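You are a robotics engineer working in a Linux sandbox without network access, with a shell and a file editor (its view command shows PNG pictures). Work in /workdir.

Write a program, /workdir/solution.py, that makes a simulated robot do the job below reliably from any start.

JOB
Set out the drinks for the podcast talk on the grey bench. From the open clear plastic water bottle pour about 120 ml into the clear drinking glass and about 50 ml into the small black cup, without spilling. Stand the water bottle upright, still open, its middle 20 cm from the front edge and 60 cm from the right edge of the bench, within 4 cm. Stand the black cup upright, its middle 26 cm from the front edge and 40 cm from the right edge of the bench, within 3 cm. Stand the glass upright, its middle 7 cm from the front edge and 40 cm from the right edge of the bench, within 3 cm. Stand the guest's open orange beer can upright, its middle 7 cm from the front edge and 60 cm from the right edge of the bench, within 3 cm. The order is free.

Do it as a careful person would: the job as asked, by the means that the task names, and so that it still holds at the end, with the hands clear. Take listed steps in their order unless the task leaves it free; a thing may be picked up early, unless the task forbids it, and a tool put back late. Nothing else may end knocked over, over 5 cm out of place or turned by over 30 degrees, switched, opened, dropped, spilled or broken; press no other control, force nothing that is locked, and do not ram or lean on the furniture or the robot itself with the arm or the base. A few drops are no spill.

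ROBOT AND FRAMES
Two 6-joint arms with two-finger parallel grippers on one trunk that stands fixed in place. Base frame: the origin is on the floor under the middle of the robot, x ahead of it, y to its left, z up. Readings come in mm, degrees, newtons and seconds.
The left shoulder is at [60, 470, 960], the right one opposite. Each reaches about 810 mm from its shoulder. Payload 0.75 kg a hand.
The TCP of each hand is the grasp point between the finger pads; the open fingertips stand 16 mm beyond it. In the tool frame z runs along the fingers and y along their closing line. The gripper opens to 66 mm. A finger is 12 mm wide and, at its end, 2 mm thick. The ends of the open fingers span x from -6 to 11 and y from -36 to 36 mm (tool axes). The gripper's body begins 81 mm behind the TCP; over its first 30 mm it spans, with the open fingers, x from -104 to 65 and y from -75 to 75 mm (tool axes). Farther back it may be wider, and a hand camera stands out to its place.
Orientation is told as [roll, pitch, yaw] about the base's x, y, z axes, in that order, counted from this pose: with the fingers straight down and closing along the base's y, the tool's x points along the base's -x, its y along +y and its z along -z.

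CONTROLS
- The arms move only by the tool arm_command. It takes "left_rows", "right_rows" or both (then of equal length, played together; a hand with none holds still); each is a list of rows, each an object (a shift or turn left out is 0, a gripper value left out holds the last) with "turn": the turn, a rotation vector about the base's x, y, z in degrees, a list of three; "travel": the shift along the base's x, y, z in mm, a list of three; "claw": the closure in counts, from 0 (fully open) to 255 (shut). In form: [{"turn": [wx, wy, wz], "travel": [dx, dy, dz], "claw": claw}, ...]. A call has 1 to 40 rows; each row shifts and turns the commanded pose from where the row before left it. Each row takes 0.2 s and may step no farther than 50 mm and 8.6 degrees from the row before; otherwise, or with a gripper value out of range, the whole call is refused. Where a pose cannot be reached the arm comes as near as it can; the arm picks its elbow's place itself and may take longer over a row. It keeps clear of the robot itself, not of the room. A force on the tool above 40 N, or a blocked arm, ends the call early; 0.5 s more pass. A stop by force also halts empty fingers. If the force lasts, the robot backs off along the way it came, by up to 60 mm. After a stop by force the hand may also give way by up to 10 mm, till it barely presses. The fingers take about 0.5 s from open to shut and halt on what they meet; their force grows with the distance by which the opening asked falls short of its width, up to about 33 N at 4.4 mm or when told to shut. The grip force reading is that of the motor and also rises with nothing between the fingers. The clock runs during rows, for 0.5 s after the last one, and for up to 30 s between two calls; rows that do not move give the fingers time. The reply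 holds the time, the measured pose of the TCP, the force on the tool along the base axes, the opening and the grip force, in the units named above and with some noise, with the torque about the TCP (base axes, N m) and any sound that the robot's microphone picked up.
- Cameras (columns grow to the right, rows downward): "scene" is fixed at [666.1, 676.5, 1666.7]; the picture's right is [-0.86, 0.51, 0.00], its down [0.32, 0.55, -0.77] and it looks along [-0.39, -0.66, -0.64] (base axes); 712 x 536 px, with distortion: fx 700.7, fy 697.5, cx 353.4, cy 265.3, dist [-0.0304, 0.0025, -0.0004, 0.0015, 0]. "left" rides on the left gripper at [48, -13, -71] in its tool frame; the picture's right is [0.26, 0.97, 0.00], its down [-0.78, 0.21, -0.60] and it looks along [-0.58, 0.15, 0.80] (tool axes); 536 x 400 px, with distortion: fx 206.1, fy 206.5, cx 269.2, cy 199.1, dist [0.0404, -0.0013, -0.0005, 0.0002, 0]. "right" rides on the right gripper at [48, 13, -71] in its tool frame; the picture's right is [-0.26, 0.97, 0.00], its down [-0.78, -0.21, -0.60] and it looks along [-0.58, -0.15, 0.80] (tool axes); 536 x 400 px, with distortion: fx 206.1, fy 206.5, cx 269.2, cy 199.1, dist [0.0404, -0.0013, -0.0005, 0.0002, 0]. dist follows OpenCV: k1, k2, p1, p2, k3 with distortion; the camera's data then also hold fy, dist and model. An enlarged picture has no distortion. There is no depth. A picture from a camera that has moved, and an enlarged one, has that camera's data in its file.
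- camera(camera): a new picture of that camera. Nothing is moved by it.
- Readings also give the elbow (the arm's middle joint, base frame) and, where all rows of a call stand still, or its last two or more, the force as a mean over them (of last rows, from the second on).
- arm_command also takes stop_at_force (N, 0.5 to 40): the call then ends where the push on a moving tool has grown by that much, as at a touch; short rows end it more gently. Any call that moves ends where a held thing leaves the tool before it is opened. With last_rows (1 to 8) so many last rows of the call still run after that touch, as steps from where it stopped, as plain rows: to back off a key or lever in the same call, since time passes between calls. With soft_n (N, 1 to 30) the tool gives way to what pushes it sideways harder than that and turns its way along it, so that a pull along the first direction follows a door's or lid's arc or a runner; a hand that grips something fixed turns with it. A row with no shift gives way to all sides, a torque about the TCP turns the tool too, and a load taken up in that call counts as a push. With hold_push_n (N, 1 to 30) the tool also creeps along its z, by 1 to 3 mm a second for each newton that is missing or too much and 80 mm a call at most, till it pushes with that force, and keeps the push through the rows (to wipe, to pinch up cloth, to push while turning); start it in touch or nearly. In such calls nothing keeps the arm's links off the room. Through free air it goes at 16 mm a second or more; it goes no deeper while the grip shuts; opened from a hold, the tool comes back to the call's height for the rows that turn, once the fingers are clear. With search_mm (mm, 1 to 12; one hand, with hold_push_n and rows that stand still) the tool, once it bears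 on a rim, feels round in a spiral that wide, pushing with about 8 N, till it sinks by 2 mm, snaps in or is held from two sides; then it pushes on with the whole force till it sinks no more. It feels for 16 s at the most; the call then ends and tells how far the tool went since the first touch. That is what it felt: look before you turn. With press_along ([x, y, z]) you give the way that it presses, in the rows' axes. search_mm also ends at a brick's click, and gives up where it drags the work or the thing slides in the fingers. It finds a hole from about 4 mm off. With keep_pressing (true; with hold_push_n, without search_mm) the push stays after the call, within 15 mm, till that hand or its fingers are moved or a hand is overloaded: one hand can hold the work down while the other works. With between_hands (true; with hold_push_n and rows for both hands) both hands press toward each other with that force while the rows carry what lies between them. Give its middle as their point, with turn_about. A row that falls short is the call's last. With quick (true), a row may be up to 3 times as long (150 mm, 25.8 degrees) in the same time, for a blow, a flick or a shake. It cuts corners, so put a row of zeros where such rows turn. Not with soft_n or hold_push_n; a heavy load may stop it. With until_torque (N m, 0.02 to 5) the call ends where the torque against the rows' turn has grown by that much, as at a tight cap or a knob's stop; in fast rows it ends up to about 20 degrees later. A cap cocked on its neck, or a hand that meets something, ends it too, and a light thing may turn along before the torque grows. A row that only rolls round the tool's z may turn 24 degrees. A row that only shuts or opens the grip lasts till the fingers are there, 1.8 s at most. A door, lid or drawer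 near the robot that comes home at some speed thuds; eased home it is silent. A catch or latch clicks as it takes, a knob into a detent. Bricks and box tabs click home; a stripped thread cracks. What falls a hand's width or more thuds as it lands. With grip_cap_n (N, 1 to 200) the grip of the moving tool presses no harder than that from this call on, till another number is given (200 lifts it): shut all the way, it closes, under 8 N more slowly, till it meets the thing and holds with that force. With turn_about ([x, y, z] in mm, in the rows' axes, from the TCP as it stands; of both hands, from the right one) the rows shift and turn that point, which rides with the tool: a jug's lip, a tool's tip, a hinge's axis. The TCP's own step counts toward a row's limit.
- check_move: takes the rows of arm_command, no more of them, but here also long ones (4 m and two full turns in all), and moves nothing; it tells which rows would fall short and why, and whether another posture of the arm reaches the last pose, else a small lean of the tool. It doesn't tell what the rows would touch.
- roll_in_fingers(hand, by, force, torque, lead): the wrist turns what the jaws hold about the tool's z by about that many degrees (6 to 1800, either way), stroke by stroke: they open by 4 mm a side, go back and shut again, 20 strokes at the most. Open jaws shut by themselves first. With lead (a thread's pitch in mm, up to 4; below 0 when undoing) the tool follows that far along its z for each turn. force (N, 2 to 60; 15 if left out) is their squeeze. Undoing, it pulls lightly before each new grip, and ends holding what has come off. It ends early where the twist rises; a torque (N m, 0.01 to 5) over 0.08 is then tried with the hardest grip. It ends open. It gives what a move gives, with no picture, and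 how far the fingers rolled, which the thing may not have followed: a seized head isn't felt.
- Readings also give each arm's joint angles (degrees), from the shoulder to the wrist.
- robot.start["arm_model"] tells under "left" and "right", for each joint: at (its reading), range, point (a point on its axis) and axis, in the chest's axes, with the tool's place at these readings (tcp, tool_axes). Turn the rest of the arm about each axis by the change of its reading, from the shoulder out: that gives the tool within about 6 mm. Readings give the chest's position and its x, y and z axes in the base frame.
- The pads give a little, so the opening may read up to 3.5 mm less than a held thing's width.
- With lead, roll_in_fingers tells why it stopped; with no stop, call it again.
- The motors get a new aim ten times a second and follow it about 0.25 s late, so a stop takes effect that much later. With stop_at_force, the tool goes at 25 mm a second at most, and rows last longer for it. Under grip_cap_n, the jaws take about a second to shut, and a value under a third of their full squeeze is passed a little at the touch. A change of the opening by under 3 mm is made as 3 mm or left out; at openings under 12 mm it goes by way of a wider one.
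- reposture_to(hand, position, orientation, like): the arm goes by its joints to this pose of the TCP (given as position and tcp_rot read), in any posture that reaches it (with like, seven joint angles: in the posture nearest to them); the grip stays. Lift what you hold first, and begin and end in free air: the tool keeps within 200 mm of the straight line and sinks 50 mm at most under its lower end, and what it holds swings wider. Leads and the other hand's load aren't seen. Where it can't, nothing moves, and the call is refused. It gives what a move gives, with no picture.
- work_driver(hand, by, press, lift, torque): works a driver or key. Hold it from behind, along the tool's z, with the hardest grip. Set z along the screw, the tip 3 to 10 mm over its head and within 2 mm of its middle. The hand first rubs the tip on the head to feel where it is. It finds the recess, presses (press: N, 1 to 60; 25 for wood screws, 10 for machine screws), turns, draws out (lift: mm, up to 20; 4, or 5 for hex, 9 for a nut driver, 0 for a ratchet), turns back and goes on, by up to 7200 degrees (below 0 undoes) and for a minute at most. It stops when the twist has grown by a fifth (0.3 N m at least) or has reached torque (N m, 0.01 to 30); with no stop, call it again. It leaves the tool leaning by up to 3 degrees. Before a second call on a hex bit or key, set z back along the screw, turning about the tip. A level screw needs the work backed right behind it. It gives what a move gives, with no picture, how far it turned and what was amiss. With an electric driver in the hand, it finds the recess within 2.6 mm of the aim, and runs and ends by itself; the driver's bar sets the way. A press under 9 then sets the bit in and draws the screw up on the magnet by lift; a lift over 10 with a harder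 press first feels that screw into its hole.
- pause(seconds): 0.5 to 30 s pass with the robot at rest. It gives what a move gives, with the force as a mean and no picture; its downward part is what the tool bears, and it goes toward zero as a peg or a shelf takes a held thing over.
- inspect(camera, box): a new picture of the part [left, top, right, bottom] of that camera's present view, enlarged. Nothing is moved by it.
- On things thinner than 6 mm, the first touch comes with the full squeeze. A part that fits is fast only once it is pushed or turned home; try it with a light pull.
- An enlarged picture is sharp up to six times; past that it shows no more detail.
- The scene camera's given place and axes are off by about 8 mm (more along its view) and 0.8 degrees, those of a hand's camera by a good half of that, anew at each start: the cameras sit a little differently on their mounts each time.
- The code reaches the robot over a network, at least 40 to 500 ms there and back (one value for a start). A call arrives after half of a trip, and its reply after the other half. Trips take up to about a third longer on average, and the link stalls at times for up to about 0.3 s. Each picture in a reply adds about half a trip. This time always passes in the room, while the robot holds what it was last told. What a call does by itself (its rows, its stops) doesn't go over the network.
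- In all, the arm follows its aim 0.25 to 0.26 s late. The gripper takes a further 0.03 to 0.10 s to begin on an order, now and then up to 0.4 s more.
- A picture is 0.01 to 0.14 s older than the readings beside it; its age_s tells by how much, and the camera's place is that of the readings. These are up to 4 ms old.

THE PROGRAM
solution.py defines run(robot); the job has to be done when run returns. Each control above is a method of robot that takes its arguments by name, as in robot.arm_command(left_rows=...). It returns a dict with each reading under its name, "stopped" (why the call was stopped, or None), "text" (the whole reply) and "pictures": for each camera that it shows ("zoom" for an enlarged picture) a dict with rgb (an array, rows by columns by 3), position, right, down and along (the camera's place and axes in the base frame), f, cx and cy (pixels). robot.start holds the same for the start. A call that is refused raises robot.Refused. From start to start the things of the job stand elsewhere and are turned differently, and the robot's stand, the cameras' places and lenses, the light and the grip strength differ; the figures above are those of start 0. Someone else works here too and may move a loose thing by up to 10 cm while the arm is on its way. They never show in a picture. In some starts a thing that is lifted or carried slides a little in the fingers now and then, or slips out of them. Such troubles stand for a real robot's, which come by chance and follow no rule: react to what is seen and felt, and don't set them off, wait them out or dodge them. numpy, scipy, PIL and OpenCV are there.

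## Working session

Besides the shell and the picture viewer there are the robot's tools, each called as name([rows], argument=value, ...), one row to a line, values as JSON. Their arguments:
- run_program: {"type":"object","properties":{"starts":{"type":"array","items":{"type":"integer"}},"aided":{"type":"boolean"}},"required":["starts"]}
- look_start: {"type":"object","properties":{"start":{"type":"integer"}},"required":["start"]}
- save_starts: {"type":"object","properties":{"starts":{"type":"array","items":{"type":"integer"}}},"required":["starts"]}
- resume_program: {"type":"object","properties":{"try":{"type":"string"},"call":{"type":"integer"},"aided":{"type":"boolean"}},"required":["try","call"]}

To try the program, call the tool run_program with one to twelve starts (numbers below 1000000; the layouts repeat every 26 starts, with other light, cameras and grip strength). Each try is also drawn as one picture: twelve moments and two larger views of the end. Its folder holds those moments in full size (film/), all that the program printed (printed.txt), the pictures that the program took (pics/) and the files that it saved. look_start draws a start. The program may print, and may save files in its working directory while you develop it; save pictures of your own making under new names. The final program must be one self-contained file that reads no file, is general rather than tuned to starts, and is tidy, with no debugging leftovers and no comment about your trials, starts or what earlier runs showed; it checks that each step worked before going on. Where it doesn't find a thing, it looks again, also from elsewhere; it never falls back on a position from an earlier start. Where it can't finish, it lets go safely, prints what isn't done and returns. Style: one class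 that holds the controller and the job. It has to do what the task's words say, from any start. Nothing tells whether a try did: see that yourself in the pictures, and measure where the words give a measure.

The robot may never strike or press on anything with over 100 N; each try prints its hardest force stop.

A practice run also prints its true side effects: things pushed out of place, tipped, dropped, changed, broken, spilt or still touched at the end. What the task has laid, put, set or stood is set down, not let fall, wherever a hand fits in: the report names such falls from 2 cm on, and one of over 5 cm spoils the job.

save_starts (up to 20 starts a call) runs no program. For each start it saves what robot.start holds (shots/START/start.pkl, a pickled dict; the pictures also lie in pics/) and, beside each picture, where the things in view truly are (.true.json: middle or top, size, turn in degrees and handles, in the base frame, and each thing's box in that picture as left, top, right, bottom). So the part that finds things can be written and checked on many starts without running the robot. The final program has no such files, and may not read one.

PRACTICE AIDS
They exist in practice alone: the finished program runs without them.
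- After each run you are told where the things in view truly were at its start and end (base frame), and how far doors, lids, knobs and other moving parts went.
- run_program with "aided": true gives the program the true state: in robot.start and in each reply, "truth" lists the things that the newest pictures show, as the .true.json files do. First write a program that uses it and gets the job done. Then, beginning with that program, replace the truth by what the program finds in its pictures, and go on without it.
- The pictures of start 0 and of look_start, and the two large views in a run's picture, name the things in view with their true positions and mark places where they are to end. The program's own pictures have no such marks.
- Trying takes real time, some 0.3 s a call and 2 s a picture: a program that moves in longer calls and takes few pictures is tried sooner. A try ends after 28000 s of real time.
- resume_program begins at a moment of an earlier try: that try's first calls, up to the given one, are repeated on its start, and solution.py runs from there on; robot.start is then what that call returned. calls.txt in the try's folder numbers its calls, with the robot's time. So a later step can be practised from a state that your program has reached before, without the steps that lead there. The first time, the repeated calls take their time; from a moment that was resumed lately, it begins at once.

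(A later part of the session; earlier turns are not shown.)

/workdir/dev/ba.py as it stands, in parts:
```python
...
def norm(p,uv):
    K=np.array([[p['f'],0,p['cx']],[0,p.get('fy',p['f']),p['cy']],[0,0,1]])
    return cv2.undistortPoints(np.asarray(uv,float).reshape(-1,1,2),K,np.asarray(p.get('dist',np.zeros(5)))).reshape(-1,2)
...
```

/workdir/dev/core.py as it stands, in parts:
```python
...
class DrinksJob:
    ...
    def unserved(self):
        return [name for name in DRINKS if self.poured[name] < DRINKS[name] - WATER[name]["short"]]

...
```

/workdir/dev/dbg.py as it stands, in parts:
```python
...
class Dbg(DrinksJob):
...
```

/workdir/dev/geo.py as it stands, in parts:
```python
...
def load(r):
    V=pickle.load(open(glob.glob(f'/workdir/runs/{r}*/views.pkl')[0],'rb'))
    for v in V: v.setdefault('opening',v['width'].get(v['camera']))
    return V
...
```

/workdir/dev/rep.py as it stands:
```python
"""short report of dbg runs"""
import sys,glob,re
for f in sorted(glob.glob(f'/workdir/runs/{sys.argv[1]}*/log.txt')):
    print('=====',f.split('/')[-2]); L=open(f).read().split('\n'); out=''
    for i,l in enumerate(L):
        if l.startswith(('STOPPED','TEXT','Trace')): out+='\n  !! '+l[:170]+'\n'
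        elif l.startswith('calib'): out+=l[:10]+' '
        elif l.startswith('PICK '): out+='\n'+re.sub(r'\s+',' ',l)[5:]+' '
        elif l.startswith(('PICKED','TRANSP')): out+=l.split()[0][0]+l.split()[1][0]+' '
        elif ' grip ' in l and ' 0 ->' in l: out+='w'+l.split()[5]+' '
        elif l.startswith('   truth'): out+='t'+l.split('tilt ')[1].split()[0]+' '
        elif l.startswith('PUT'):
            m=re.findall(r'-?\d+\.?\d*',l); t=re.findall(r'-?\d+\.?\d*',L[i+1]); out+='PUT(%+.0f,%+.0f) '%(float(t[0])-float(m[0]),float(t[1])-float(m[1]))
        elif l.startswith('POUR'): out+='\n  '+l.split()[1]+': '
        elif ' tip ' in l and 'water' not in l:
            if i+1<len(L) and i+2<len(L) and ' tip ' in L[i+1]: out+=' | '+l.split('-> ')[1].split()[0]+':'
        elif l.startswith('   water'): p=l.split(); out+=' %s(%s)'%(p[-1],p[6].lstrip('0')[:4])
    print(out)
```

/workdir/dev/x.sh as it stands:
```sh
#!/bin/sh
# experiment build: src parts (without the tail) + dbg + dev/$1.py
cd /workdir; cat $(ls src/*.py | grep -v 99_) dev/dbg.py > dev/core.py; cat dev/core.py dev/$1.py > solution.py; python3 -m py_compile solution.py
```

run_program(starts=[1022,2003,2010,2017], aided=true)

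```text
start 1022: the program ran to its end; ended at 474 s after 306 calls; force stops 0; side effects: none; picture: runs/046_start1022/film.png
truly, at the start (base frame, mm): water bottle middle [601.0, -53.0, 1021.0], turned -42.0 degrees; glass middle [439.0, -184.0, 961.0], turned -141.0 degrees; mixing cup middle [315.0, -85.0, 940.0], turned 91.0 degrees; open beer can middle [380.0, 178.0, 972.0], turned 49.0 degrees; green spray bottle trigger middle [678.0, 524.0, 1105.0], turned to -0.0 degrees (shut 0.0, open 20.0); green spray bottle middle [647.0, 513.0, 1032.0], turned -160.0 degrees; hair dryer middle [667.0, 318.0, 942.0], turned -90.0 degrees; face towel middle [521.0, -426.0, 918.0], its own corners [[366.0, -267.0, 918.0], [363.0, -570.0, 921.0], [667.0, -578.0, 918.0], [669.0, -276.0, 918.0]], 100% lying open
truly, at the end (base frame, mm): water bottle middle [489.0, 2.0, 1021.0], turned -4.0 degrees; glass middle [361.0, -195.0, 961.0], turned -133.0 degrees; mixing cup middle [555.0, -197.0, 940.0], turned 89.0 degrees; open beer can middle [356.0, -2.0, 972.0], turned 35.0 degrees; lid middle [550.0, 130.0, 921.0], turned -90.0 degrees; face towel middle [521.0, -426.0, 918.0], its own corners [[366.0, -267.0, 918.0], [363.0, -570.0, 921.0], [667.0, -578.0, 918.0], [669.0, -276.0, 918.0]], 100% lying open
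truly, parts that move: green spray bottle trigger turns from 0 (shut) to 20 (open) degrees: -0 at the start, -0 to -0 on the way, -0 at the end; towel warmer door turns from 0 (shut) to 88 (open) degrees: -0 at the start, -0 to -0 on the way, -0 at the end; stock cabinet top drawer slides from 0 (shut) to 430 (open) mm: 0 at the start, 0 to 0 on the way, 0 at the end; UV steriliser power key slides from 0 (shut) to 2 (open) mm: -0 at the start, -0 to -0 on the way, -0 at the end; UV steriliser door turns from 0 (shut) to 88 (open) degrees: -0 at the start, -0 to -0 on the way, -0 at the end; towel warmer power key slides from 0 (shut) to 2 (open) mm: -0 at the start, -0 to -0 on the way, -0 at the end; hair dryer switch slides from 0 (shut) to 12 (open) mm: 0 at the start, 0 to 0 on the way, 0 at the end; stock cabinet second drawer slides from 0 (shut) to 430 (open) mm: 0 at the start, 0 to 0 on the way, 0 at the end
Done: 119 ml in the glass, 48 ml in the cup.
{'cup': array([6., 1.]), 'glass': array([-0.,  2.]), 'bottle': array([3., 2.]), 'can': array([-2., -3.])}

start 2003: the program ran to its end; ended at 454 s after 295 calls; force stops 0; side effects: none; picture: runs/046_start2003/film.png
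truly, at the start (base frame, mm): water bottle middle [544.0, -47.0, 1021.0], turned -151.0 degrees; glass middle [606.0, -264.0, 961.0], turned -96.0 degrees; mixing cup middle [331.0, -169.0, 940.0], turned 69.0 degrees; work bench top [660.0, 200.0, 915.0], turned -90.0 degrees; open beer can middle [459.0, 155.0, 972.0], turned -23.0 degrees; green spray bottle trigger middle [678.0, 424.0, 1105.0], turned to -0.0 degrees (shut 0.0, open 20.0); green spray bottle middle [648.0, 413.0, 1032.0], turned -160.0 degrees; foam windscreen middle [650.0, 695.0, 1126.0], turned -90.0 degrees; face towel middle [521.0, -526.0, 918.0], its own corners [[366.0, -367.0, 918.0], [363.0, -670.0, 921.0], [667.0, -678.0, 918.0], [669.0, -376.0, 918.0]], 100% lying open; desk microphone middle [650.0, 695.0, 1022.0], turned -90.0 degrees; cutting comb middle [665.0, 550.0, 917.0], turned 0.0 degrees
truly, at the end (base frame, mm): water bottle middle [491.0, -98.0, 1021.0], turned -151.0 degrees; glass middle [365.0, -301.0, 961.0], turned -83.0 degrees; mixing cup middle [549.0, -299.0, 940.0], turned 35.0 degrees; work bench top [660.0, 200.0, 915.0], turned -90.0 degrees; open beer can middle [365.0, -106.0, 972.0], turned -46.0 degrees; face towel middle [521.0, -526.0, 918.0], its own corners [[366.0, -367.0, 918.0], [363.0, -670.0, 921.0], [667.0, -678.0, 918.0], [669.0, -376.0, 918.0]], 100% lying open
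truly, parts that move: green spray bottle trigger turns from 0 (shut) to 20 (open) degrees: -0 at the start, -0 to -0 on the way, -0 at the end; towel warmer door turns from 0 (shut) to 88 (open) degrees: -0 at the start, -0 to -0 on the way, -0 at the end; UV steriliser door turns from 0 (shut) to 88 (open) degrees: -0 at the start, -0 to -0 on the way, -0 at the end; UV steriliser power key slides from 0 (shut) to 2 (open) mm: -0 at the start, -0 to -0 on the way, -0 at the end; hair dryer switch slides from 0 (shut) to 12 (open) mm: 0 at the start, 0 to 0 on the way, 0 at the end; stock cabinet top drawer slides from 0 (shut) to 430 (open) mm: 0 at the start, 0 to 0 on the way, 0 at the end; towel warmer power key slides from 0 (shut) to 2 (open) mm: -0 at the start, -0 to -0 on the way, -0 at the end
Done: 118 ml in the glass, 46 ml in the cup.
{'glass': array([6., 1.]), 'cup': array([-1.,  1.]), 'bottle': array([2., 4.]), 'can': array([ 5., -5.])}

start 2010: the program ran to its end; ended at 484 s after 314 calls; force stops 0; side effects: none; picture: runs/046_start2010/film.png
truly, at the start (base frame, mm): water bottle middle [601.0, -53.0, 1021.0], turned -42.0 degrees; glass middle [439.0, -184.0, 961.0], turned -141.0 degrees; mixing cup middle [315.0, -85.0, 940.0], turned 91.0 degrees; open beer can middle [380.0, 178.0, 972.0], turned 49.0 degrees; face towel middle [521.0, -426.0, 918.0], its own corners [[366.0, -267.0, 918.0], [363.0, -570.0, 921.0], [667.0, -578.0, 918.0], [669.0, -276.0, 918.0]], 100% lying open; green spray bottle trigger middle [678.0, 524.0, 1105.0], turned to -0.0 degrees (shut 0.0, open 20.0); green spray bottle middle [647.0, 513.0, 1032.0], turned -160.0 degrees; hair dryer middle [667.0, 318.0, 942.0], turned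 -90.0 degrees
truly, at the end (base frame, mm): water bottle middle [491.0, -4.0, 1021.0], turned -13.0 degrees; glass middle [354.0, -193.0, 961.0], turned -132.0 degrees; mixing cup middle [553.0, -199.0, 940.0], turned 100.0 degrees; open beer can middle [361.0, -4.0, 972.0], turned 35.0 degrees; lid middle [550.0, 130.0, 921.0], turned -90.0 degrees; face towel middle [521.0, -426.0, 918.0], its own corners [[366.0, -267.0, 918.0], [363.0, -570.0, 921.0], [667.0, -578.0, 918.0], [669.0, -276.0, 918.0]], 100% lying open
truly, parts that move: green spray bottle trigger turns from 0 (shut) to 20 (open) degrees: -0 at the start, -0 to -0 on the way, -0 at the end; towel warmer door turns from 0 (shut) to 88 (open) degrees: -0 at the start, -0 to -0 on the way, -0 at the end; stock cabinet top drawer slides from 0 (shut) to 430 (open) mm: 0 at the start, 0 to 0 on the way, 0 at the end; UV steriliser power key slides from 0 (shut) to 2 (open) mm: -0 at the start, -0 to -0 on the way, -0 at the end; UV steriliser door turns from 0 (shut) to 88 (open) degrees: -0 at the start, -0 to -0 on the way, -0 at the end; towel warmer power key slides from 0 (shut) to 2 (open) mm: -0 at the start, -0 to -0 on the way, -0 at the end; hair dryer switch slides from 0 (shut) to 12 (open) mm: 0 at the start, 0 to 0 on the way, 0 at the end; stock cabinet second drawer slides from 0 (shut) to 430 (open) mm: 0 at the start, 0 to 0 on the way, 0 at the end
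Done: 115 ml in the glass, 47 ml in the cup.
{'cup': array([ 4., -1.]), 'glass': array([-6.,  6.]), 'bottle': array([ 5., -3.]), 'can': array([ 3., -4.])}

start 2017: the program ran to its end; ended at 534 s after 304 calls; force stops 0; side effects: none; picture: runs/046_start2017/film.png
truly, at the start (base frame, mm): water bottle middle [556.0, -214.0, 1021.0], turned 42.0 degrees; glass middle [568.0, -346.0, 961.0], turned 156.0 degrees; mixing cup middle [386.0, -278.0, 940.0], turned -175.0 degrees; open beer can middle [472.0, 94.0, 972.0], turned 133.0 degrees; foam windscreen middle [650.0, 645.0, 1126.0], turned -90.0 degrees; green spray bottle trigger middle [678.0, 374.0, 1105.0], turned to -0.0 degrees (shut 0.0, open 20.0); green spray bottle middle [648.0, 363.0, 1032.0], turned -160.0 degrees; desk microphone middle [650.0, 645.0, 1022.0], turned -90.0 degrees; cutting comb middle [665.0, 500.0, 917.0], turned 0.0 degrees; face towel middle [520.0, -576.0, 918.0], its own corners [[366.0, -417.0, 918.0], [363.0, -720.0, 921.0], [667.0, -728.0, 918.0], [669.0, -426.0, 918.0]], 100% lying open
truly, at the end (base frame, mm): water bottle middle [490.0, -150.0, 1021.0], turned 51.0 degrees; glass middle [367.0, -352.0, 961.0], turned 168.0 degrees; mixing cup middle [551.0, -349.0, 940.0], turned -158.0 degrees; open beer can middle [363.0, -156.0, 972.0], turned 101.0 degrees
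truly, parts that move: green spray bottle trigger turns from 0 (shut) to 20 (open) degrees: -0 at the start, -0 to -0 on the way, -0 at the end; towel warmer door turns from 0 (shut) to 88 (open) degrees: -0 at the start, -0 to -0 on the way, -0 at the end; stock cabinet top drawer slides from 0 (shut) to 430 (open) mm: 0 at the start, 0 to 0 on the way, 0 at the end; UV steriliser door turns from 0 (shut) to 88 (open) degrees: -0 at the start, -0 to -0 on the way, -0 at the end; UV steriliser power key slides from 0 (shut) to 2 (open) mm: -0 at the start, -0 to -0 on the way, -0 at the end; hair dryer switch slides from 0 (shut) to 12 (open) mm: 0 at the start, 0 to 0 on the way, 0 at the end; towel warmer power key slides from 0 (shut) to 2 (open) mm: -0 at the start, -0 to -0 on the way, -0 at the end
Done: 121 ml in the glass, 51 ml in the cup.
{'glass': array([ 8., -4.]), 'cup': array([1., 0.]), 'bottle': array([0., 1.]), 'can': array([ 2., -6.])}
```

```bash
cd /workdir; python3 dev/rep.py 046; grep -h ROUTE runs/046*/log.txt | sort | uniq -c
```

```text
===== 046_start1022
calib 1229 
cup [ 0. -30.4 42. ] dip 60.0 az 56.21 w5.1 PT t3 TT t3 PUT(+2,+2) t0 
glass [ 0. -37.4 84. ] dip 60.0 az 36.82 w3.7 PT t2 TT t2 PUT(+3,+4) t0 
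bottle [ 3. 0. 90.] dip 10.0 az 52.39 w58.7 PT t1 TT t1 PUT(+2,+3) t0 
bottle [ 3. 0. 90.] dip 10.0 az 32.41 w57.9 PT t1 TT t0 
  glass:  17(.004) | 67.0: 57(.003) | 75.3: 52(.004) | 79.2: 52(.005) | 82.0: 10(.026) 20(.028) 20(.033) | 83.1: 44(.023) 44(.023) | 84.8: 81(.064) 81(.060) | 85.5: 102(.066) 101(.066) | 85.5: 104(.063) 104(.063) | 86.4: 119(.067) 119(.067)TT t1 
  cup:  2(1.36) | 86.1: 2(1.34) | 87.6: 19(1.01) 19(1.01) | 88.3: 36(1.00) 35(1.01) | 88.6: 44(1.00) 44(1.02) | 88.7: 48(1.00) 48(1.06)TT t1 PUT(-1,+2) t0 
can [ 0. 0. 85.] dip 45.0 az -42.0 w64.5 PT t1 TT t0 PUT(-3,-3) t0 
===== 046_start2003
calib 1324 
glass [ 0. -37.4 84. ] dip 60.0 az 20.62 w5.1 PT t3 TT t3 PUT(+4,+0) t0 
cup [ 0. 30.4 42. ] dip 60.0 az 47.93 w5.1 PT t4 TT t4 PUT(-2,+3) t0 
bottle [ 3. 0. 90.] dip 10.0 az 26.09 w57.9 PT t1 TT t1 
  glass:  257(.010) | 66.9: 255(.005) | 75.4: 36(.007) | 78.5: 43(.005) | 81.7: 37(.005) | 83.8: 9(.035) 12(.031) 12(.036) | 85.4: 39(.030) 39(.033) | 87.3: 65(.044) 65(.044) | 88.9: 96(.052) 96(.052) | 89.1: 111(.047) 111(.049) | 89.1: 118(.057) 118(.057)TT t0 
  cup:  3(.360) | 89.3: 7(1.01) 10(1.09) | 90.7: 24(.996) 27(1.05) | 91.2: 40(1.07) 39(1.09) | 91.0: 44(1.00) 44(1.05) | 91.4: 46(1.05) 46(1.06)TT t0 PUT(-0,+2) t0 
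can [ 0. 0. 85.] dip 45.0 az -37.96 w62.7 PT t1 TT t0 PUT(+1,-4) t0 
===== 046_start2010
calib 1264 
cup [ 0. -30.4 42. ] dip 60.0 az 56.21 w5.0 PT t3 TT t3 PUT(+2,+2) t0 
glass [ 0. -37.4 84. ] dip 60.0 az 36.7 w3.4 PT t2 TT t1 PUT(-6,+10) t0 
bottle [ 3. 0. 90.] dip 10.0 az 52.17 w58.0 PT t1 TT t1 PUT(+0,+1) t0 
bottle [ 3. 0. 90.] dip 10.0 az 32.35 w58.2 PT t1 TT t1 
  glass:  55(.005) | 66.7: 207(.005) | 75.1: 53(.006) | 78.8: 35(.006) | 81.4: 177(.004) | 83.8: 34(.004) | 86.0: 32(.031) 32(.026) | 87.2: 60(.046) 61(.039) | 88.8: 89(.058) 89(.055) | 89.8: 111(.074) 110(.067) | 89.2: 115(.073) 115(.073)TT t0 
  cup:  1(.502) | 89.9: 10(1.01) 7(.997) | 91.1: 28(1.01) 28(1.02) | 91.3: 36(1.00) 36(.991) | 91.7: 43(.963) 43(1.01) | 91.9: 47(.993) 46(1.04)TT t0 PUT(+1,-2) t0 
can [ 0. 0. 85.] dip 45.0 az -42.23 w64.4 PT t1 TT t0 PUT(-0,-1) t0 
===== 046_start2017
calib 1023 
cup [ 0. -30.4 42. ] dip 60.0 az 30.27 w5.1 PT t6 TT t6 PUT(+5,+1) t0 
glass [ 0. -37.4 84. ] dip 60.0 az 13.25 w5.3 PT t3 TT t4 PUT(+9,+1) t0 
cup [ 0. 30.4 42. ] dip 60.0 az -1.62 w4.8 PT t3 TT t3 PUT(+4,+4) t0 
bottle [ 3. 0. 90.] dip 10.0 az 12.11 w57.2 PT t1 TT t1 
  glass:  112(.005) | 67.1: 210(.008) | 75.0: 257(.006) | 78.8: 35(.007) | 81.9: 53(.054) 54(.052) | 82.6: 72(.059) 73(.057) | 84.4: 101(.059) 102(.061) | 84.2: 112(.058) 112(.056) | 84.6: 121(.065) 121(.066)TT t1 
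  cup:  16(.034) | 84.7: 24(.005) | 86.3: 29(1.05) 29(1.05) | 86.5: 38(1.05) 38(1.04) | 86.8: 46(1.06) 45(1.02) | 87.0: 51(1.02) 51(1.01)TT t1 PUT(+4,+4) t0 
can [ 0. 0. 85.] dip 35.0 az -32.65 w63.8 PT t1 TT t1 PUT(+6,-2) t0 
```

```bash
cd /workdir; python3 - <<'P'
import glob,re,numpy as np
for f in sorted(glob.glob('runs/04[2-6]*/log.txt')):
    L=open(f).read().split('\n'); out=''
    for i,l in enumerate(L):
        if l.startswith('POUR'):
            w=[x for x in L[i:i+9] if 'watch 25' in x][:2]
            for x in w:
                m=re.findall(r'\[([^\]]*)\]',x)
                out+=' %s %s'%(l.split()[1][0],' e '.join(str(np.round([float(v) for v in k.split()][:2]).astype(int)) for k in m))
    print(f.split('/')[1],out)
P
python3 - <<'P'
import glob,re,pickle,numpy as np
# moves by someone: jumps in truth between consecutive views for things not held
for f in sorted(glob.glob('/workdir/runs/0[34]*/views.pkl')):
    try: V=pickle.load(open(f,'rb'))
    except Exception as e: continue
    first={}; last={}
    for k,v in enumerate(V):
        for n in ('water bottle','glass','mixing cup','open beer can'):
            t=v.get('truth',{}).get(n)
            if not t: continue
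            c=np.array(t['centre'])
            if n in last and not v['tag'].startswith(('after','fit','label')) and np.linalg.norm(c-last[n])>6 and not any(x['tag'].startswith('after') for x in V[max(k-3,0):k]) and not (n=='water bottle' and v['tag'].startswith('watch25')):
                print(f.split('/')[3],k,v['tag'],n,(c-last[n]).round(),np.linalg.norm(c-last[n]).round())
            last[n]=c
P
```

```text
042_start144  g [-3  0] e [-11   2] g [-1  1] e [-12   2] c [-3 -1] e [-13   1] c [-1  0] e [-14   1]
042_start147  g [-4  8] e [7 3] g [-3  8] e [7 3] c [-5  7] e [7 3] c [-5  7] e [6 3]
042_start148  g [0 3] e [2 3] g [-1  4] e [2 4] c [-1  3] e [1 1] c [-3  5] e [0 3]
042_start150  g [2 4] e [4 4] g [-1  4] e [4 5] c [0 4] e [3 3] c [-2  3] e [3 2]
043_start151  g [8 6] e [1 4] g [-1  1] e [1 3] c [0 2] e [0 1] c [-1  2] e [0 1]
043_start152  g [-1  1] e [0 2] g [0 2] e [0 3] c [-2  0] e [-1  1] c [0 1] e [-1  1]
043_start153  g [0 3] e [-2  4] g [-1  2] e [-2  4] c [-1  4] e [-2  3] c [-2  4] e [-3  4]
043_start155  g [-1  3] e [-2  3] g [-2  3] e [-2  3] c [0 2] e [-2  2] c [-1  0] e [-2  2]
044_start1001  g [0 3] e [3 2] g [-2  3] e [3 2] c [-2  3] e [2 0] c [-4  6] e [0 2]
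044_start1008  g [1 0] e [4 4] g [0 0] e [4 4] c [ 0 -1] e [5 0] c [-1  2] e [3 3]
044_start1015  g [-3  5] e [-1  4] g [-2  5] e [-1  4] c [-2  3] e [-1  0] c [-4  6] e [-3  4]
044_start1022  g [-3  6] e [-3  2] g [-3  8] e [-3  3] c [-4  4] e [-5 -1] c [-4  6] e [-6 -1] c [-3  2] e [-4 -3] c [-2  3] e [-4 -3]
045_start1022  g [2 7] e [2 4] g [-3  6] e [2 4] c [-3  4] e [1 2] c [-2  3] e [2 0]
045_start151  g [2 6] e [1 2] g [-2  5] e [1 3] c [0 3] e [ 1 -2] c [-3  5] e [-1  0]
045_start153  g [2 5] e [2 6] g [-2  3] e [1 5] c [-2  3] e [0 4] c [-2  2] e [0 4]
045_start29  g [-2  5] e [-3  1] g [-2  5] e [-3  1] c [-2  1] e [-3 -3] c [-1  1] e [-3 -3]
046_start1022  g [2 6] e [1 4] g [-2  5] e [0 4] c [-2  2] e [0 0] c [-2  2] e [0 0]
046_start2003  g [-2  2] e [-2  5] g [-1  2] e [-2  5] c [-2  1] e [-2  1] c [-3  6] e [-4  5]
046_start2010  g [-1  6] e [-1  3] g [-3  6] e [-1  4] c [-2  3] e [-2 -2] c [-3  5] e [-3  0]
046_start2017  g [-4  8] e [-5  3] g [-3  8] e [-5  2] c [-4  5] e [-6  0] c [-3  5] e [-6  0]
033_start50 53 watch glass water bottle [ -50. -303.   34.] 309.0
033_start50 54 watch glass water bottle [-13.  24. -32.] 42.0
033_start50 57 watch glass water bottle [-2. -9. -2.] 9.0
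033_start50 60 watch glass water bottle [  5. -22. -14.] 27.0
033_start50 63 watch glass water bottle [1. 0. 8.] 8.0
033_start50 66 watch glass water bottle [-5.  9.  4.] 11.0
033_start50 87 watch cup water bottle [133. -30.  22.] 138.0
033_start50 88 watch cup water bottle [ -1.  21. -30.] 37.0
033_start50 91 watch cup water bottle [  0.  -7. -33.] 34.0
033_start50 95 watch cup water bottle [ 1. -1.  7.] 7.0
033_start50 101 watch cup water bottle [-68. 310.  29.] 319.0
033_start56 53 watch glass water bottle [ -91. -301.   35.] 316.0
033_start56 54 watch glass water bottle [-10.  21. -31.] 39.0
033_start56 57 watch glass water bottle [  1. -13.  -6.] 14.0
033_start56 60 watch glass water bottle [  3. -11.  -9.] 15.0
033_start56 67 watch glass water bottle [-4. 12.  5.] 14.0
033_start56 91 watch cup water bottle [142. -43.  35.] 152.0
033_start56 92 watch cup water bottle [ -4.  28. -35.] 45.0
033_start56 95 watch cup water bottle [ -3. -17. -30.] 35.0
033_start56 108 watch cup water bottle [-66. 314.  35.] 323.0
033_start67 46 watch glass water bottle [-131. -246.   33.] 281.0
033_start67 47 watch glass water bottle [ -7.  15. -29.] 33.0
033_start67 50 watch glass water bottle [-1. -7. -3.] 8.0
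033_start67 53 watch glass water bottle [ 1. -3. -7.] 8.0
033_start67 56 watch glass water bottle [ 4. -8.  2.] 9.0
033_start67 59 watch glass water bottle [-3. 10.  7.] 13.0
033_start67 77 watch cup water bottle [173. -15.  23.] 175.0
033_start67 78 watch cup water bottle [ -6.  21. -24.] 32.0
033_start67 81 watch cup water bottle [  3. -13. -29.] 32.0
033_start67 97 watch cup water bottle [-102.  300.   30.] 318.0
034_start26 50 watch22 glass water bottle [ -62. -296.   31.] 304.0
034_start26 51 watch22 glass water bottle [-12.  16. -25.] 32.0
034_start26 54 watch22 glass water bottle [ 5. -9. -4.] 11.0
034_start26 57 watch22 glass water bottle [  5. -11. -13.] 18.0
034_start26 60 watch22 glass water bottle [-2.  3.  7.] 8.0
034_start26 63 watch22 glass water bottle [-1.  4.  5.] 6.0
034_start26 66 watch22 glass water bottle [-3.  5.  3.] 7.0
034_start26 84 watch22 cup water bottle [137. -33.  28.] 144.0
034_start26 85 watch22 cup water bottle [ -2.  23. -32.] 39.0
034_start26 88 watch22 cup water bottle [  1. -10. -34.] 35.0
034_start26 95 watch22 cup water bottle [0. 1. 6.] 6.0
034_start26 99 watch22 cup water bottle [ 2. -8.  3.] 9.0
034_start26 103 watch22 cup water bottle [-2.  8.  2.] 8.0
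034_start28 42 watch22 glass water bottle [ -99. -288.   33.] 306.0
034_start28 43 watch22 glass water bottle [-13.  17. -32.] 38.0
034_start28 46 watch22 glass water bottle [ 1. -8.  2.] 8.0
034_start28 49 watch22 glass water bottle [  8. -19. -17.] 27.0
034_start28 52 watch22 glass water bottle [-3. 10.  7.] 13.0
034_start28 59 watch22 glass water bottle [-4.  6.  6.] 9.0
034_start28 77 watch22 cup water bottle [145. -32.  24.] 150.0
034_start28 78 watch22 cup water bottle [ -8.  19. -28.] 35.0
034_start28 81 watch22 cup water bottle [  1. -10. -32.] 34.0
034_start29 42 watch22 glass water bottle [-157. -327.   10.] 363.0
034_start29 43 watch22 glass water bottle [  0.   4. -20.] 20.0
034_start29 46 watch22 glass water bottle [-9. 10. 13.] 19.0
034_start29 49 watch22 glass water bottle [  5.  -7. -10.] 13.0
034_start29 52 watch22 glass water bottle [ 1. -5.  4.] 6.0
034_start29 77 watch22 cup water bottle [167. -12.  16.] 168.0
034_start29 78 watch22 cup water bottle [ -4.  13. -24.] 28.0
034_start29 81 watch22 cup water bottle [  5.   2. -22.] 23.0
034_start29 92 watch22 cup water bottle [ -3.  -3. -14.] 15.0
035_start29 8 back water bottle [10. -6.  6.] 13.0
035_start29 9 flow 86 water bottle [ -9.   7. -12.] 17.0
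035_start29 13 back water bottle [  0.  -2. -11.] 11.0
035_start29 14 flow 87 water bottle [ 1.  5. 16.] 17.0
035_start29 18 back water bottle [  0.  -2. -14.] 14.0
035_start29 19 flow 89 water bottle [-1.  1. 15.] 15.0
035_start29 23 back water bottle [  1.   0. -10.] 10.0
036_start53 42 watch22 glass water bottle [ -89. -336.   35.] 349.0
036_start53 43 watch22 glass water bottle [-22.  25. -24.] 41.0
036_start53 46 watch22 glass water bottle [  5. -12. -14.] 19.0
036_start53 49 watch22 glass water bottle [ 3. -2. -6.] 7.0
036_start53 55 watch22 glass water bottle [2. 0. 7.] 7.0
036_start53 84 watch22 glass water bottle [ -32. -288.   35.] 292.0
036_start53 85 watch22 glass water bottle [-14.  15. -34.] 40.0
036_start53 88 watch22 glass water bottle [ 0. -7.  6.] 9.0
036_start53 106 watch22 cup water bottle [158. -32.  15.] 162.0
036_start53 107 watch22 cup water bottle [ -7.  13. -57.] 59.0
036_start53 114 watch22 cup water bottle [-2.  9. -1.] 9.0
036_start57 64 watch22 glass water bottle [ -74. -222.   34.] 236.0
036_start57 65 watch22 glass water bottle [-23.  19. -26.] 40.0
036_start57 68 watch22 glass water bottle [  9.  -9. -10.] 16.0
036_start57 71 watch22 glass water bottle [ 3. -4. -9.] 10.0
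036_start57 77 watch22 glass water bottle [2. 0. 7.] 7.0
036_start57 103 watch22 cup water bottle [154. -53.  25.] 165.0
036_start57 104 watch22 cup water bottle [ -9.  12. -67.] 69.0
036_start58 25 watch11 glass glass [70. 12.  0.] 71.0
036_start59 58 watch22 glass water bottle [ -47. -294.   31.] 299.0
036_start59 59 watch22 glass water bottle [-20.  16. -25.] 36.0
036_start59 65 watch22 glass water bottle [ 2. -6. -5.] 8.0
036_start59 72 watch22 glass water bottle [-3. -1.  6.] 7.0
036_start59 115 watch22 cup water bottle [169.   5.  32.] 172.0
036_start59 116 watch22 cup water bottle [ -6.  19. -68.] 71.0
036_start59 119 watch22 cup water bottle [ -9. -15.   5.] 18.0
037_start58 25 watch11 glass glass [76. -8.  0.] 76.0
037_start71 41 watch11 cup mixing cup [ 10. -61.   0.] 62.0
042_start148 25 watch11 cup mixing cup [79. -8.  0.] 79.0
043_start152 25 watch11 glass glass [-39. -41.   0.] 57.0
043_start155 33 watch11 cup mixing cup [ 56. -31.   0.] 64.0
044_start1001 24 watch20 cup glass [ -5. -52.   0.] 52.0
044_start1022 33 watch11 glass glass [15. 94.  0.] 95.0
```

```bash
cd /workdir; cat dev/e18.py; cat > dev/e19.py <<'P'
_route=Dbg.route
def forced(s,hold,*a,**k):
    if hold['name']=='bottle' and s.hold is not None and not s.unserved():
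        if 'lean' not in k: return None
        k['lean']=-12.0
    return _route(s,hold,*a,**k)
Dbg.route=forced
P
cat dev/e18.py >> dev/e19.py; sh dev/x.sh e19
```

```text
def body(d):
    d.tag='survey'; d.run()
    print({n:(d.at[n]-d.goal(n))[:2].round() for n in d.at})
```

run_program(starts=[3001,3012,3023,3034], aided=true)

```text
start 3001: the program ran to its end; ended at 1124 s after 779 calls; force stops 0; side effects: none; picture: runs/047_start3001/film.png
truly, at the start (base frame, mm): water bottle middle [469.0, -51.0, 1021.0], turned -87.0 degrees; glass middle [430.0, -143.0, 961.0], turned 98.0 degrees; mixing cup middle [322.0, -151.0, 940.0], turned -66.0 degrees; open beer can middle [421.0, 238.0, 972.0], turned -36.0 degrees; green spray bottle trigger middle [628.0, 474.0, 1105.0], turned to -0.0 degrees (shut 0.0, open 20.0); green spray bottle middle [597.0, 463.0, 1032.0], turned -160.0 degrees; foam windscreen middle [600.0, 745.0, 1126.0], turned -90.0 degrees; hair dryer middle [617.0, 268.0, 942.0], turned -90.0 degrees; cutting comb middle [615.0, 600.0, 917.0], turned 0.0 degrees; desk microphone middle [600.0, 745.0, 1022.0], turned -90.0 degrees; neck brush middle [700.0, 525.0, 980.0], turned -90.0 degrees; hair dryer switch middle [612.0, 228.0, 968.0], slid to 0.0 (shut 0.0, open 12.0); face towel middle [471.0, -476.0, 918.0], its own corners [[316.0, -317.0, 918.0], [313.0, -620.0, 921.0], [617.0, -628.0, 918.0], [619.0, -326.0, 918.0]], 100% lying open
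truly, at the end (base frame, mm): water bottle middle [486.0, -377.0, 1025.0], turned -108.0 degrees; glass middle [312.0, -244.0, 961.0], turned 160.0 degrees; mixing cup middle [503.0, -251.0, 940.0], turned -87.0 degrees; open beer can middle [421.0, 238.0, 972.0], turned -36.0 degrees; lid middle [500.0, 80.0, 921.0], turned -90.0 degrees; face towel middle [471.0, -476.0, 918.0], its own corners [[316.0, -317.0, 918.0], [313.0, -620.0, 921.0], [617.0, -628.0, 918.0], [619.0, -326.0, 918.0]], 100% lying open
truly, parts that move: green spray bottle trigger turns from 0 (shut) to 20 (open) degrees: -0 at the start, -0 to -0 on the way, -0 at the end; hair dryer switch slides from 0 (shut) to 12 (open) mm: 0 at the start, 0 to 0 on the way, 0 at the end; towel warmer door turns from 0 (shut) to 88 (open) degrees: -0 at the start, -0 to -0 on the way, -0 at the end; stock cabinet top drawer slides from 0 (shut) to 430 (open) mm: 0 at the start, 0 to 0 on the way, 0 at the end; towel warmer power key slides from 0 (shut) to 2 (open) mm: -0 at the start, -0 to -0 on the way, -0 at the end; UV steriliser power key slides from 0 (shut) to 2 (open) mm: -0 at the start, -0 to -0 on the way, -0 at the end; UV steriliser door turns from 0 (shut) to 88 (open) degrees: -0 at the start, -0 to -0 on the way, -0 at the end; stock cabinet second drawer slides from 0 (shut) to 430 (open) mm: 0 at the start, 0 to 0 on the way, 0 at the end
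Interrupted: the right arm can't reach [ 311. -410. 1138.].
Interrupted: the bottle can't be placed.
Interrupted: the bottle can't be placed.
Interrupted: the bottle can't be placed.
Not done: the can isn't on its place; the bottle isn't on its place.
{'can': array([113., 292.]), 'cup': array([ 3., -1.]), 'bottle': array([  51., -342.]), 'glass': array([2., 7.])}

start 3012: the program ran to its end; ended at 1074 s after 779 calls; force stops 0; side effects: none; picture: runs/047_start3012/film.png
truly, at the start (base frame, mm): water bottle middle [538.0, -69.0, 1021.0], turned -67.0 degrees; glass middle [472.0, -251.0, 961.0], turned -160.0 degrees; mixing cup middle [285.0, -136.0, 940.0], turned -73.0 degrees; open beer can middle [308.0, 29.0, 972.0], turned 91.0 degrees; green spray bottle trigger middle [628.0, 424.0, 1105.0], turned to -0.0 degrees (shut 0.0, open 20.0); green spray bottle middle [597.0, 413.0, 1032.0], turned -160.0 degrees; foam windscreen middle [600.0, 695.0, 1126.0], turned -90.0 degrees; cutting comb middle [615.0, 550.0, 917.0], turned 0.0 degrees; desk microphone middle [600.0, 695.0, 1022.0], turned -90.0 degrees; neck brush middle [700.0, 475.0, 980.0], turned -90.0 degrees; hair dryer middle [617.0, 218.0, 942.0], turned -90.0 degrees
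truly, at the end (base frame, mm): water bottle middle [567.0, -410.0, 1025.0], turned -42.0 degrees; glass middle [311.0, -302.0, 961.0], turned -144.0 degrees; mixing cup middle [498.0, -300.0, 940.0], turned -97.0 degrees; open beer can middle [308.0, 29.0, 972.0], turned 91.0 degrees; face towel middle [471.0, -526.0, 918.0], its own corners [[316.0, -367.0, 918.0], [313.0, -670.0, 921.0], [617.0, -678.0, 918.0], [619.0, -376.0, 918.0]], 100% lying open; lid middle [500.0, 30.0, 921.0], turned -90.0 degrees
truly, parts that move: green spray bottle trigger turns from 0 (shut) to 20 (open) degrees: -0 at the start, -0 to -0 on the way, -0 at the end; stock cabinet top drawer slides from 0 (shut) to 430 (open) mm: 0 at the start, 0 to 0 on the way, 0 at the end; towel warmer door turns from 0 (shut) to 88 (open) degrees: -0 at the start, -0 to -0 on the way, -0 at the end; UV steriliser door turns from 0 (shut) to 88 (open) degrees: -0 at the start, -0 to -0 on the way, -0 at the end; UV steriliser power key slides from 0 (shut) to 2 (open) mm: -0 at the start, -0 to -0 on the way, -0 at the end; towel warmer power key slides from 0 (shut) to 2 (open) mm: -0 at the start, -0 to -0 on the way, -0 at the end; hair dryer switch slides from 0 (shut) to 12 (open) mm: 0 at the start, 0 to 0 on the way, 0 at the end; stock cabinet second drawer slides from 0 (shut) to 430 (open) mm: 0 at the start, 0 to 0 on the way, 0 at the end
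Interrupted: the bottle can't be placed.
Interrupted: the bottle can't be placed.
Interrupted: the bottle can't be placed.
Interrupted: the bottle can't be placed.
Not done: the can isn't on its place; the bottle isn't on its place.
{'can': array([ -2., 126.]), 'cup': array([-2., -2.]), 'bottle': array([ 134., -313.]), 'glass': array([ 1., -4.])}

start 3023: the program ran to its end; ended at 2110 s after 1096 calls; force stops 0; side effects: none; picture: runs/047_start3023/film.png
truly, at the start (base frame, mm): water bottle middle [640.0, -89.0, 1021.0], turned 173.0 degrees; glass middle [600.0, -244.0, 961.0], turned -31.0 degrees; mixing cup middle [449.0, -251.0, 940.0], turned 10.0 degrees; work bench top [710.0, 250.0, 915.0], turned -90.0 degrees; open beer can middle [401.0, 237.0, 972.0], turned -66.0 degrees; green spray bottle middle [697.0, 463.0, 1032.0], turned -160.0 degrees; green spray bottle trigger middle [728.0, 474.0, 1105.0], turned to -0.0 degrees (shut 0.0, open 20.0)
truly, at the end (base frame, mm): water bottle middle [684.0, -407.0, 1025.0], turned 133.0 degrees; glass middle [414.0, -252.0, 961.0], turned -17.0 degrees; mixing cup middle [599.0, -248.0, 940.0], turned 47.0 degrees; work bench top [710.0, 250.0, 915.0], turned -90.0 degrees; open beer can middle [401.0, 237.0, 972.0], turned -66.0 degrees; face towel middle [571.0, -476.0, 918.0], its own corners [[416.0, -317.0, 918.0], [413.0, -620.0, 921.0], [717.0, -628.0, 918.0], [719.0, -326.0, 918.0]], 100% lying open
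truly, parts that move: green spray bottle trigger turns from 0 (shut) to 20 (open) degrees: -0 at the start, -0 to -0 on the way, -0 at the end; towel warmer door turns from 0 (shut) to 88 (open) degrees: -0 at the start, -0 to -0 on the way, -0 at the end; UV steriliser door turns from 0 (shut) to 88 (open) degrees: -0 at the start, -0 to -0 on the way, -0 at the end; UV steriliser power key slides from 0 (shut) to 2 (open) mm: -0 at the start, -0 to -0 on the way, -0 at the end; hair dryer switch slides from 0 (shut) to 12 (open) mm: 0 at the start, 0 to 0 on the way, 0 at the end; stock cabinet top drawer slides from 0 (shut) to 430 (open) mm: 0 at the start, 0 to 0 on the way, 0 at the end; towel warmer power key slides from 0 (shut) to 2 (open) mm: -0 at the start, -0 to -0 on the way, -0 at the end
Interrupted: the bottle can't be placed.
Interrupted: the bottle can't be placed.
Interrupted: the bottle can't be found.
Interrupted: the bottle can't be found.
Not done: the can isn't on its place; the bottle isn't on its place.
{'can': array([ -8., 291.]), 'cup': array([-1.,  3.]), 'glass': array([ 2., -0.])}

start 3034: the program ran to its end; ended at 1418 s after 951 calls; force stops 0; side effects: none; picture: runs/047_start3034/film.png
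truly, at the start (base frame, mm): water bottle middle [560.0, -60.0, 1021.0], turned -1.0 degrees; glass middle [571.0, -175.0, 961.0], turned 128.0 degrees; mixing cup middle [331.0, -185.0, 940.0], turned 21.0 degrees; open beer can middle [353.0, 252.0, 972.0], turned -14.0 degrees; green spray bottle trigger middle [628.0, 474.0, 1105.0], turned to -0.0 degrees (shut 0.0, open 20.0); green spray bottle middle [598.0, 463.0, 1032.0], turned -160.0 degrees; foam windscreen middle [600.0, 745.0, 1126.0], turned -90.0 degrees; hair dryer middle [617.0, 268.0, 942.0], turned -90.0 degrees; cutting comb middle [615.0, 600.0, 917.0], turned 0.0 degrees; neck brush middle [700.0, 525.0, 980.0], turned -90.0 degrees; desk microphone middle [600.0, 745.0, 1022.0], turned -90.0 degrees; hair dryer switch middle [612.0, 227.0, 968.0], slid to 0.0 (shut 0.0, open 12.0); lid middle [500.0, 80.0, 921.0], turned -90.0 degrees; face towel middle [471.0, -476.0, 918.0], its own corners [[316.0, -317.0, 918.0], [313.0, -620.0, 921.0], [617.0, -628.0, 918.0], [619.0, -326.0, 918.0]], 100% lying open
truly, at the end (base frame, mm): water bottle middle [617.0, -401.0, 1025.0], turned -16.0 degrees; glass middle [313.0, -247.0, 961.0], turned 172.0 degrees; mixing cup middle [500.0, -247.0, 940.0], turned 18.0 degrees; open beer can middle [353.0, 252.0, 972.0], turned -14.0 degrees; lid middle [500.0, 80.0, 921.0], turned -90.0 degrees; face towel middle [471.0, -476.0, 918.0], its own corners [[316.0, -317.0, 918.0], [313.0, -620.0, 921.0], [617.0, -628.0, 918.0], [619.0, -326.0, 918.0]], 100% lying open
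truly, parts that move: green spray bottle trigger turns from 0 (shut) to 20 (open) degrees: -0 at the start, -0 to -0 on the way, -0 at the end; hair dryer switch slides from 0 (shut) to 12 (open) mm: 0 at the start, 0 to 0 on the way, 0 at the end; towel warmer door turns from 0 (shut) to 88 (open) degrees: -0 at the start, -0 to -0 on the way, -0 at the end; towel warmer power key slides from 0 (shut) to 2 (open) mm: -0 at the start, -0 to -0 on the way, -0 at the end; UV steriliser power key slides from 0 (shut) to 2 (open) mm: -0 at the start, -0 to -0 on the way, -0 at the end; UV steriliser door turns from 0 (shut) to 88 (open) degrees: -0 at the start, -0 to -0 on the way, -0 at the end; stock cabinet top drawer slides from 0 (shut) to 430 (open) mm: 0 at the start, 0 to 0 on the way, 0 at the end; stock cabinet second drawer slides from 0 (shut) to 430 (open) mm: 0 at the start, 0 to 0 on the way, 0 at the end
Interrupted: the bottle can't be placed.
Interrupted: the bottle can't be placed.
Interrupted: the bottle can't be placed.
Interrupted: the bottle can't be placed.
Not done: the can isn't on its place; the bottle isn't on its place.
{'can': array([ 43., 300.]), 'cup': array([0., 1.]), 'bottle': array([ 180., -356.]), 'glass': array([5., 2.])}
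```

```bash
cd /workdir; grep -h ROUTE runs/047*/log.txt | sort | uniq -c; python3 dev/rep.py 047_start3012 | cut -c1-200; python3 dev/rep.py 047_start3001 | cut -c1-200 | head -24
```

```text
     44 ROUTE {'lean': -12.0} False
===== 047_start3012
calib 1034 
glass [ 0. -37.4 84. ] dip 60.0 az 28.14 w4.5 PT t2 TT t2 PUT(+2,-4) t0 
cup [ 0. -30.4 42. ] dip 60.0 az 56.0 w5.3 PT t4 TT t4 PUT(-3,-2) t0 
bottle [ 3. 0. 90.] dip 10.0 az 24.97 w57.7 PT t1 TT t0 
  glass:  116(.003) | 67.1: 7(.005) | 75.3: 6(.004) | 78.8: 4(.003) | 81.8: 35(.044) 35(.049) | 83.7: 67(.064) 67(.061) | 84.8: 96(.087) 96(.087) | 85.3: 108(.072) 108(.073) | 85.3: 118(.063) 118(.063
  cup:  2(.470) | 85.6: 1(1.25) 1(1.34) | 87.5: 32(1.02) 32(.999) | 87.4: 43(1.11) 43(1.10) | 87.6: 49(1.10) 49(1.10)TF t1 PUT(+0,+1) t2 
bottle [ 3. 0. 90.] dip 10.0 az -8.42 PF t2 
bottle [ 3. 0. 90.] dip 10.0 az -8.44 PF t2 
bottle [ 3. 0. 90.] dip 10.0 az -8.43 PF t2 
bottle [ 3. 0. 90.] dip 10.0 az -8.43 PF t2 
bottle [ 3. 0. 90.] dip 10.0 az -8.45 PF t2 
bottle [ 3. 0. 90.] dip 10.0 az -8.41 PF t2 
bottle [ 3. 0. 90.] dip 10.0 az -8.45 PF t2 
bottle [ 3. 0. 90.] dip 10.0 az -8.43 PF t2 
bottle [ 3. 0. 90.] dip 10.0 az -8.45 PF t2 
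bottle [ 3. 0. 90.] dip 10.0 az -8.43 PF t2 calib 1066 
bottle [ 3. 0. 90.] dip 10.0 az -8.3 PF t2 
bottle [ 3. 0. 90.] dip 10.0 az -8.29 PF t2 
bottle [ 3. 0. 90.] dip 10.0 az -8.3 PF t2 
bottle [ 3. 0. 90.] dip 10.0 az -8.31 PF t2 
bottle [ 3. 0. 90.] dip 10.0 az -8.28 PF t2 
bottle [ 3. 0. 90.] dip 10.0 az -8.33 PF t2 
bottle [ 3. 0. 90.] dip 10.0 az -8.34 PF t2 
bottle [ 3. 0. 90.] dip 10.0 az -8.31 PF t2 
bottle [ 3. 0. 90.] dip 10.0 az -8.31 PF t2 
bottle [ 3. 0. 90.] dip 10.0 az -8.32 PF t2 calib 1113 
bottle [ 3. 0. 90.] dip 10.0 az -8.31 PF t2 
bottle [ 3. 0. 90.] dip 10.0 az -8.41 PF t2 
bottle [ 3. 0. 90.] dip 10.0 az -8.36 PF t2 
bottle [ 3. 0. 90.] dip 10.0 az -8.35 PF t2 
bottle [ 3. 0. 90.] dip 10.0 az -8.35 PF t2 
bottle [ 3. 0. 90.] dip 10.0 az -8.37 PF t2 
bottle [ 3. 0. 90.] dip 10.0 az -8.33 PF t2 
bottle [ 3. 0. 90.] dip 10.0 az -8.37 PF t2 
bottle [ 3. 0. 90.] dip 10.0 az -8.34 PF t2 
bottle [ 3. 0. 90.] dip 10.0 az -8.33 PF t2 calib 1102 
bottle [ 3. 0. 90.] dip 10.0 az -8.36 PF t2 
bottle [ 3. 0. 90.] dip 10.0 az -8.33 PF t2 
bottle [ 3. 0. 90.] dip 10.0 az -8.36 PF t2 
bottle [ 3. 0. 90.] dip 10.0 az -8.36 PF t2 
bottle [ 3. 0. 90.] dip 10.0 az -8.35 PF t2 
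bottle [ 3. 0. 90.] dip 10.0 az -8.34 PF t2 
bottle [ 3. 0. 90.] dip 10.0 az -8.33 PF t2 
bottle [ 3. 0. 90.] dip 10.0 az -8.36 PF t2 
bottle [ 3. 0. 90.] dip 10.0 az -8.33 PF t2 
bottle [ 3. 0. 90.] dip 10.0 az -8.33 PF t2 
===== 047_start3001
calib 1330 
cup [ 0. -30.4 42. ] dip 60.0 az 49.98 w5.5 PT t4 TT t3 PUT(-1,+1) t0 calib 1265 
glass [ 0. 37.4 84. ] dip 60.0 az 19.4 w5.1 PT t3 TT t4 PUT(-0,+8) t0 
bottle [ 3. 0. 90.] dip 10.0 az 30.22 w58.3 PT t1 TT t1 
  glass:  35(.005) | 66.7: 35(.003) | 75.2: 116(.003) | 78.7: 32(.005) | 81.4: 23(.030) 23(.026) | 82.8: 50(.034) 49(.054) | 83.8: 72(.051) 73(.052) | 85.6: 100(.069) 100(.072) | 85.8: 115(.069) 115(.
  cup:  2(1.20) | 85.4: 1(.363) | 86.7: 12(1.06) 12(1.02) | 87.8: 34(.998) 34(1.01) | 87.5: 37(1.08) 37(1.04) | 88.0: 46(1.06) 46(1.02) | 88.1: 50(1.03) 49(1.04)TF t1 calib 1287 
bottle [ 3. 0. 90.] dip 10.0 az -14.78 PF t3 
bottle [ 3. 0. 90.] dip 10.0 az -14.79 PF t3 
bottle [ 3. 0. 90.] dip 10.0 az -14.78 PF t3 
bottle [ 3. 0. 90.] dip 10.0 az -14.84 PF t3 
bottle [ 3. 0. 90.] dip 10.0 az -14.87 PF t3 
bottle [ 3. 0. 90.] dip 10.0 az -14.82 PF t3 
bottle [ 3. 0. 90.] dip 10.0 az -14.79 PF t3 
bottle [ 3. 0. 90.] dip 10.0 az -14.77 PF t3 
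bottle [ 3. 0. 90.] dip 10.0 az -14.79 PF t3 
bottle [ 3. 0. 90.] dip 10.0 az 16.59 PF t3 calib 1281 
bottle [ 3. 0. 90.] dip 10.0 az -14.84 PF t3 
bottle [ 3. 0. 90.] dip 10.0 az -14.92 PF t3 
bottle [ 3. 0. 90.] dip 10.0 az -14.8 PF t3 
bottle [ 3. 0. 90.] dip 10.0 az -14.79 PF t3 
bottle [ 3. 0. 90.] dip 10.0 az -14.92 PF t3 
bottle [ 3. 0. 90.] dip 10.0 az -14.92 PF t3 
bottle [ 3. 0. 90.] dip 10.0 az -14.8 PF t3 
```

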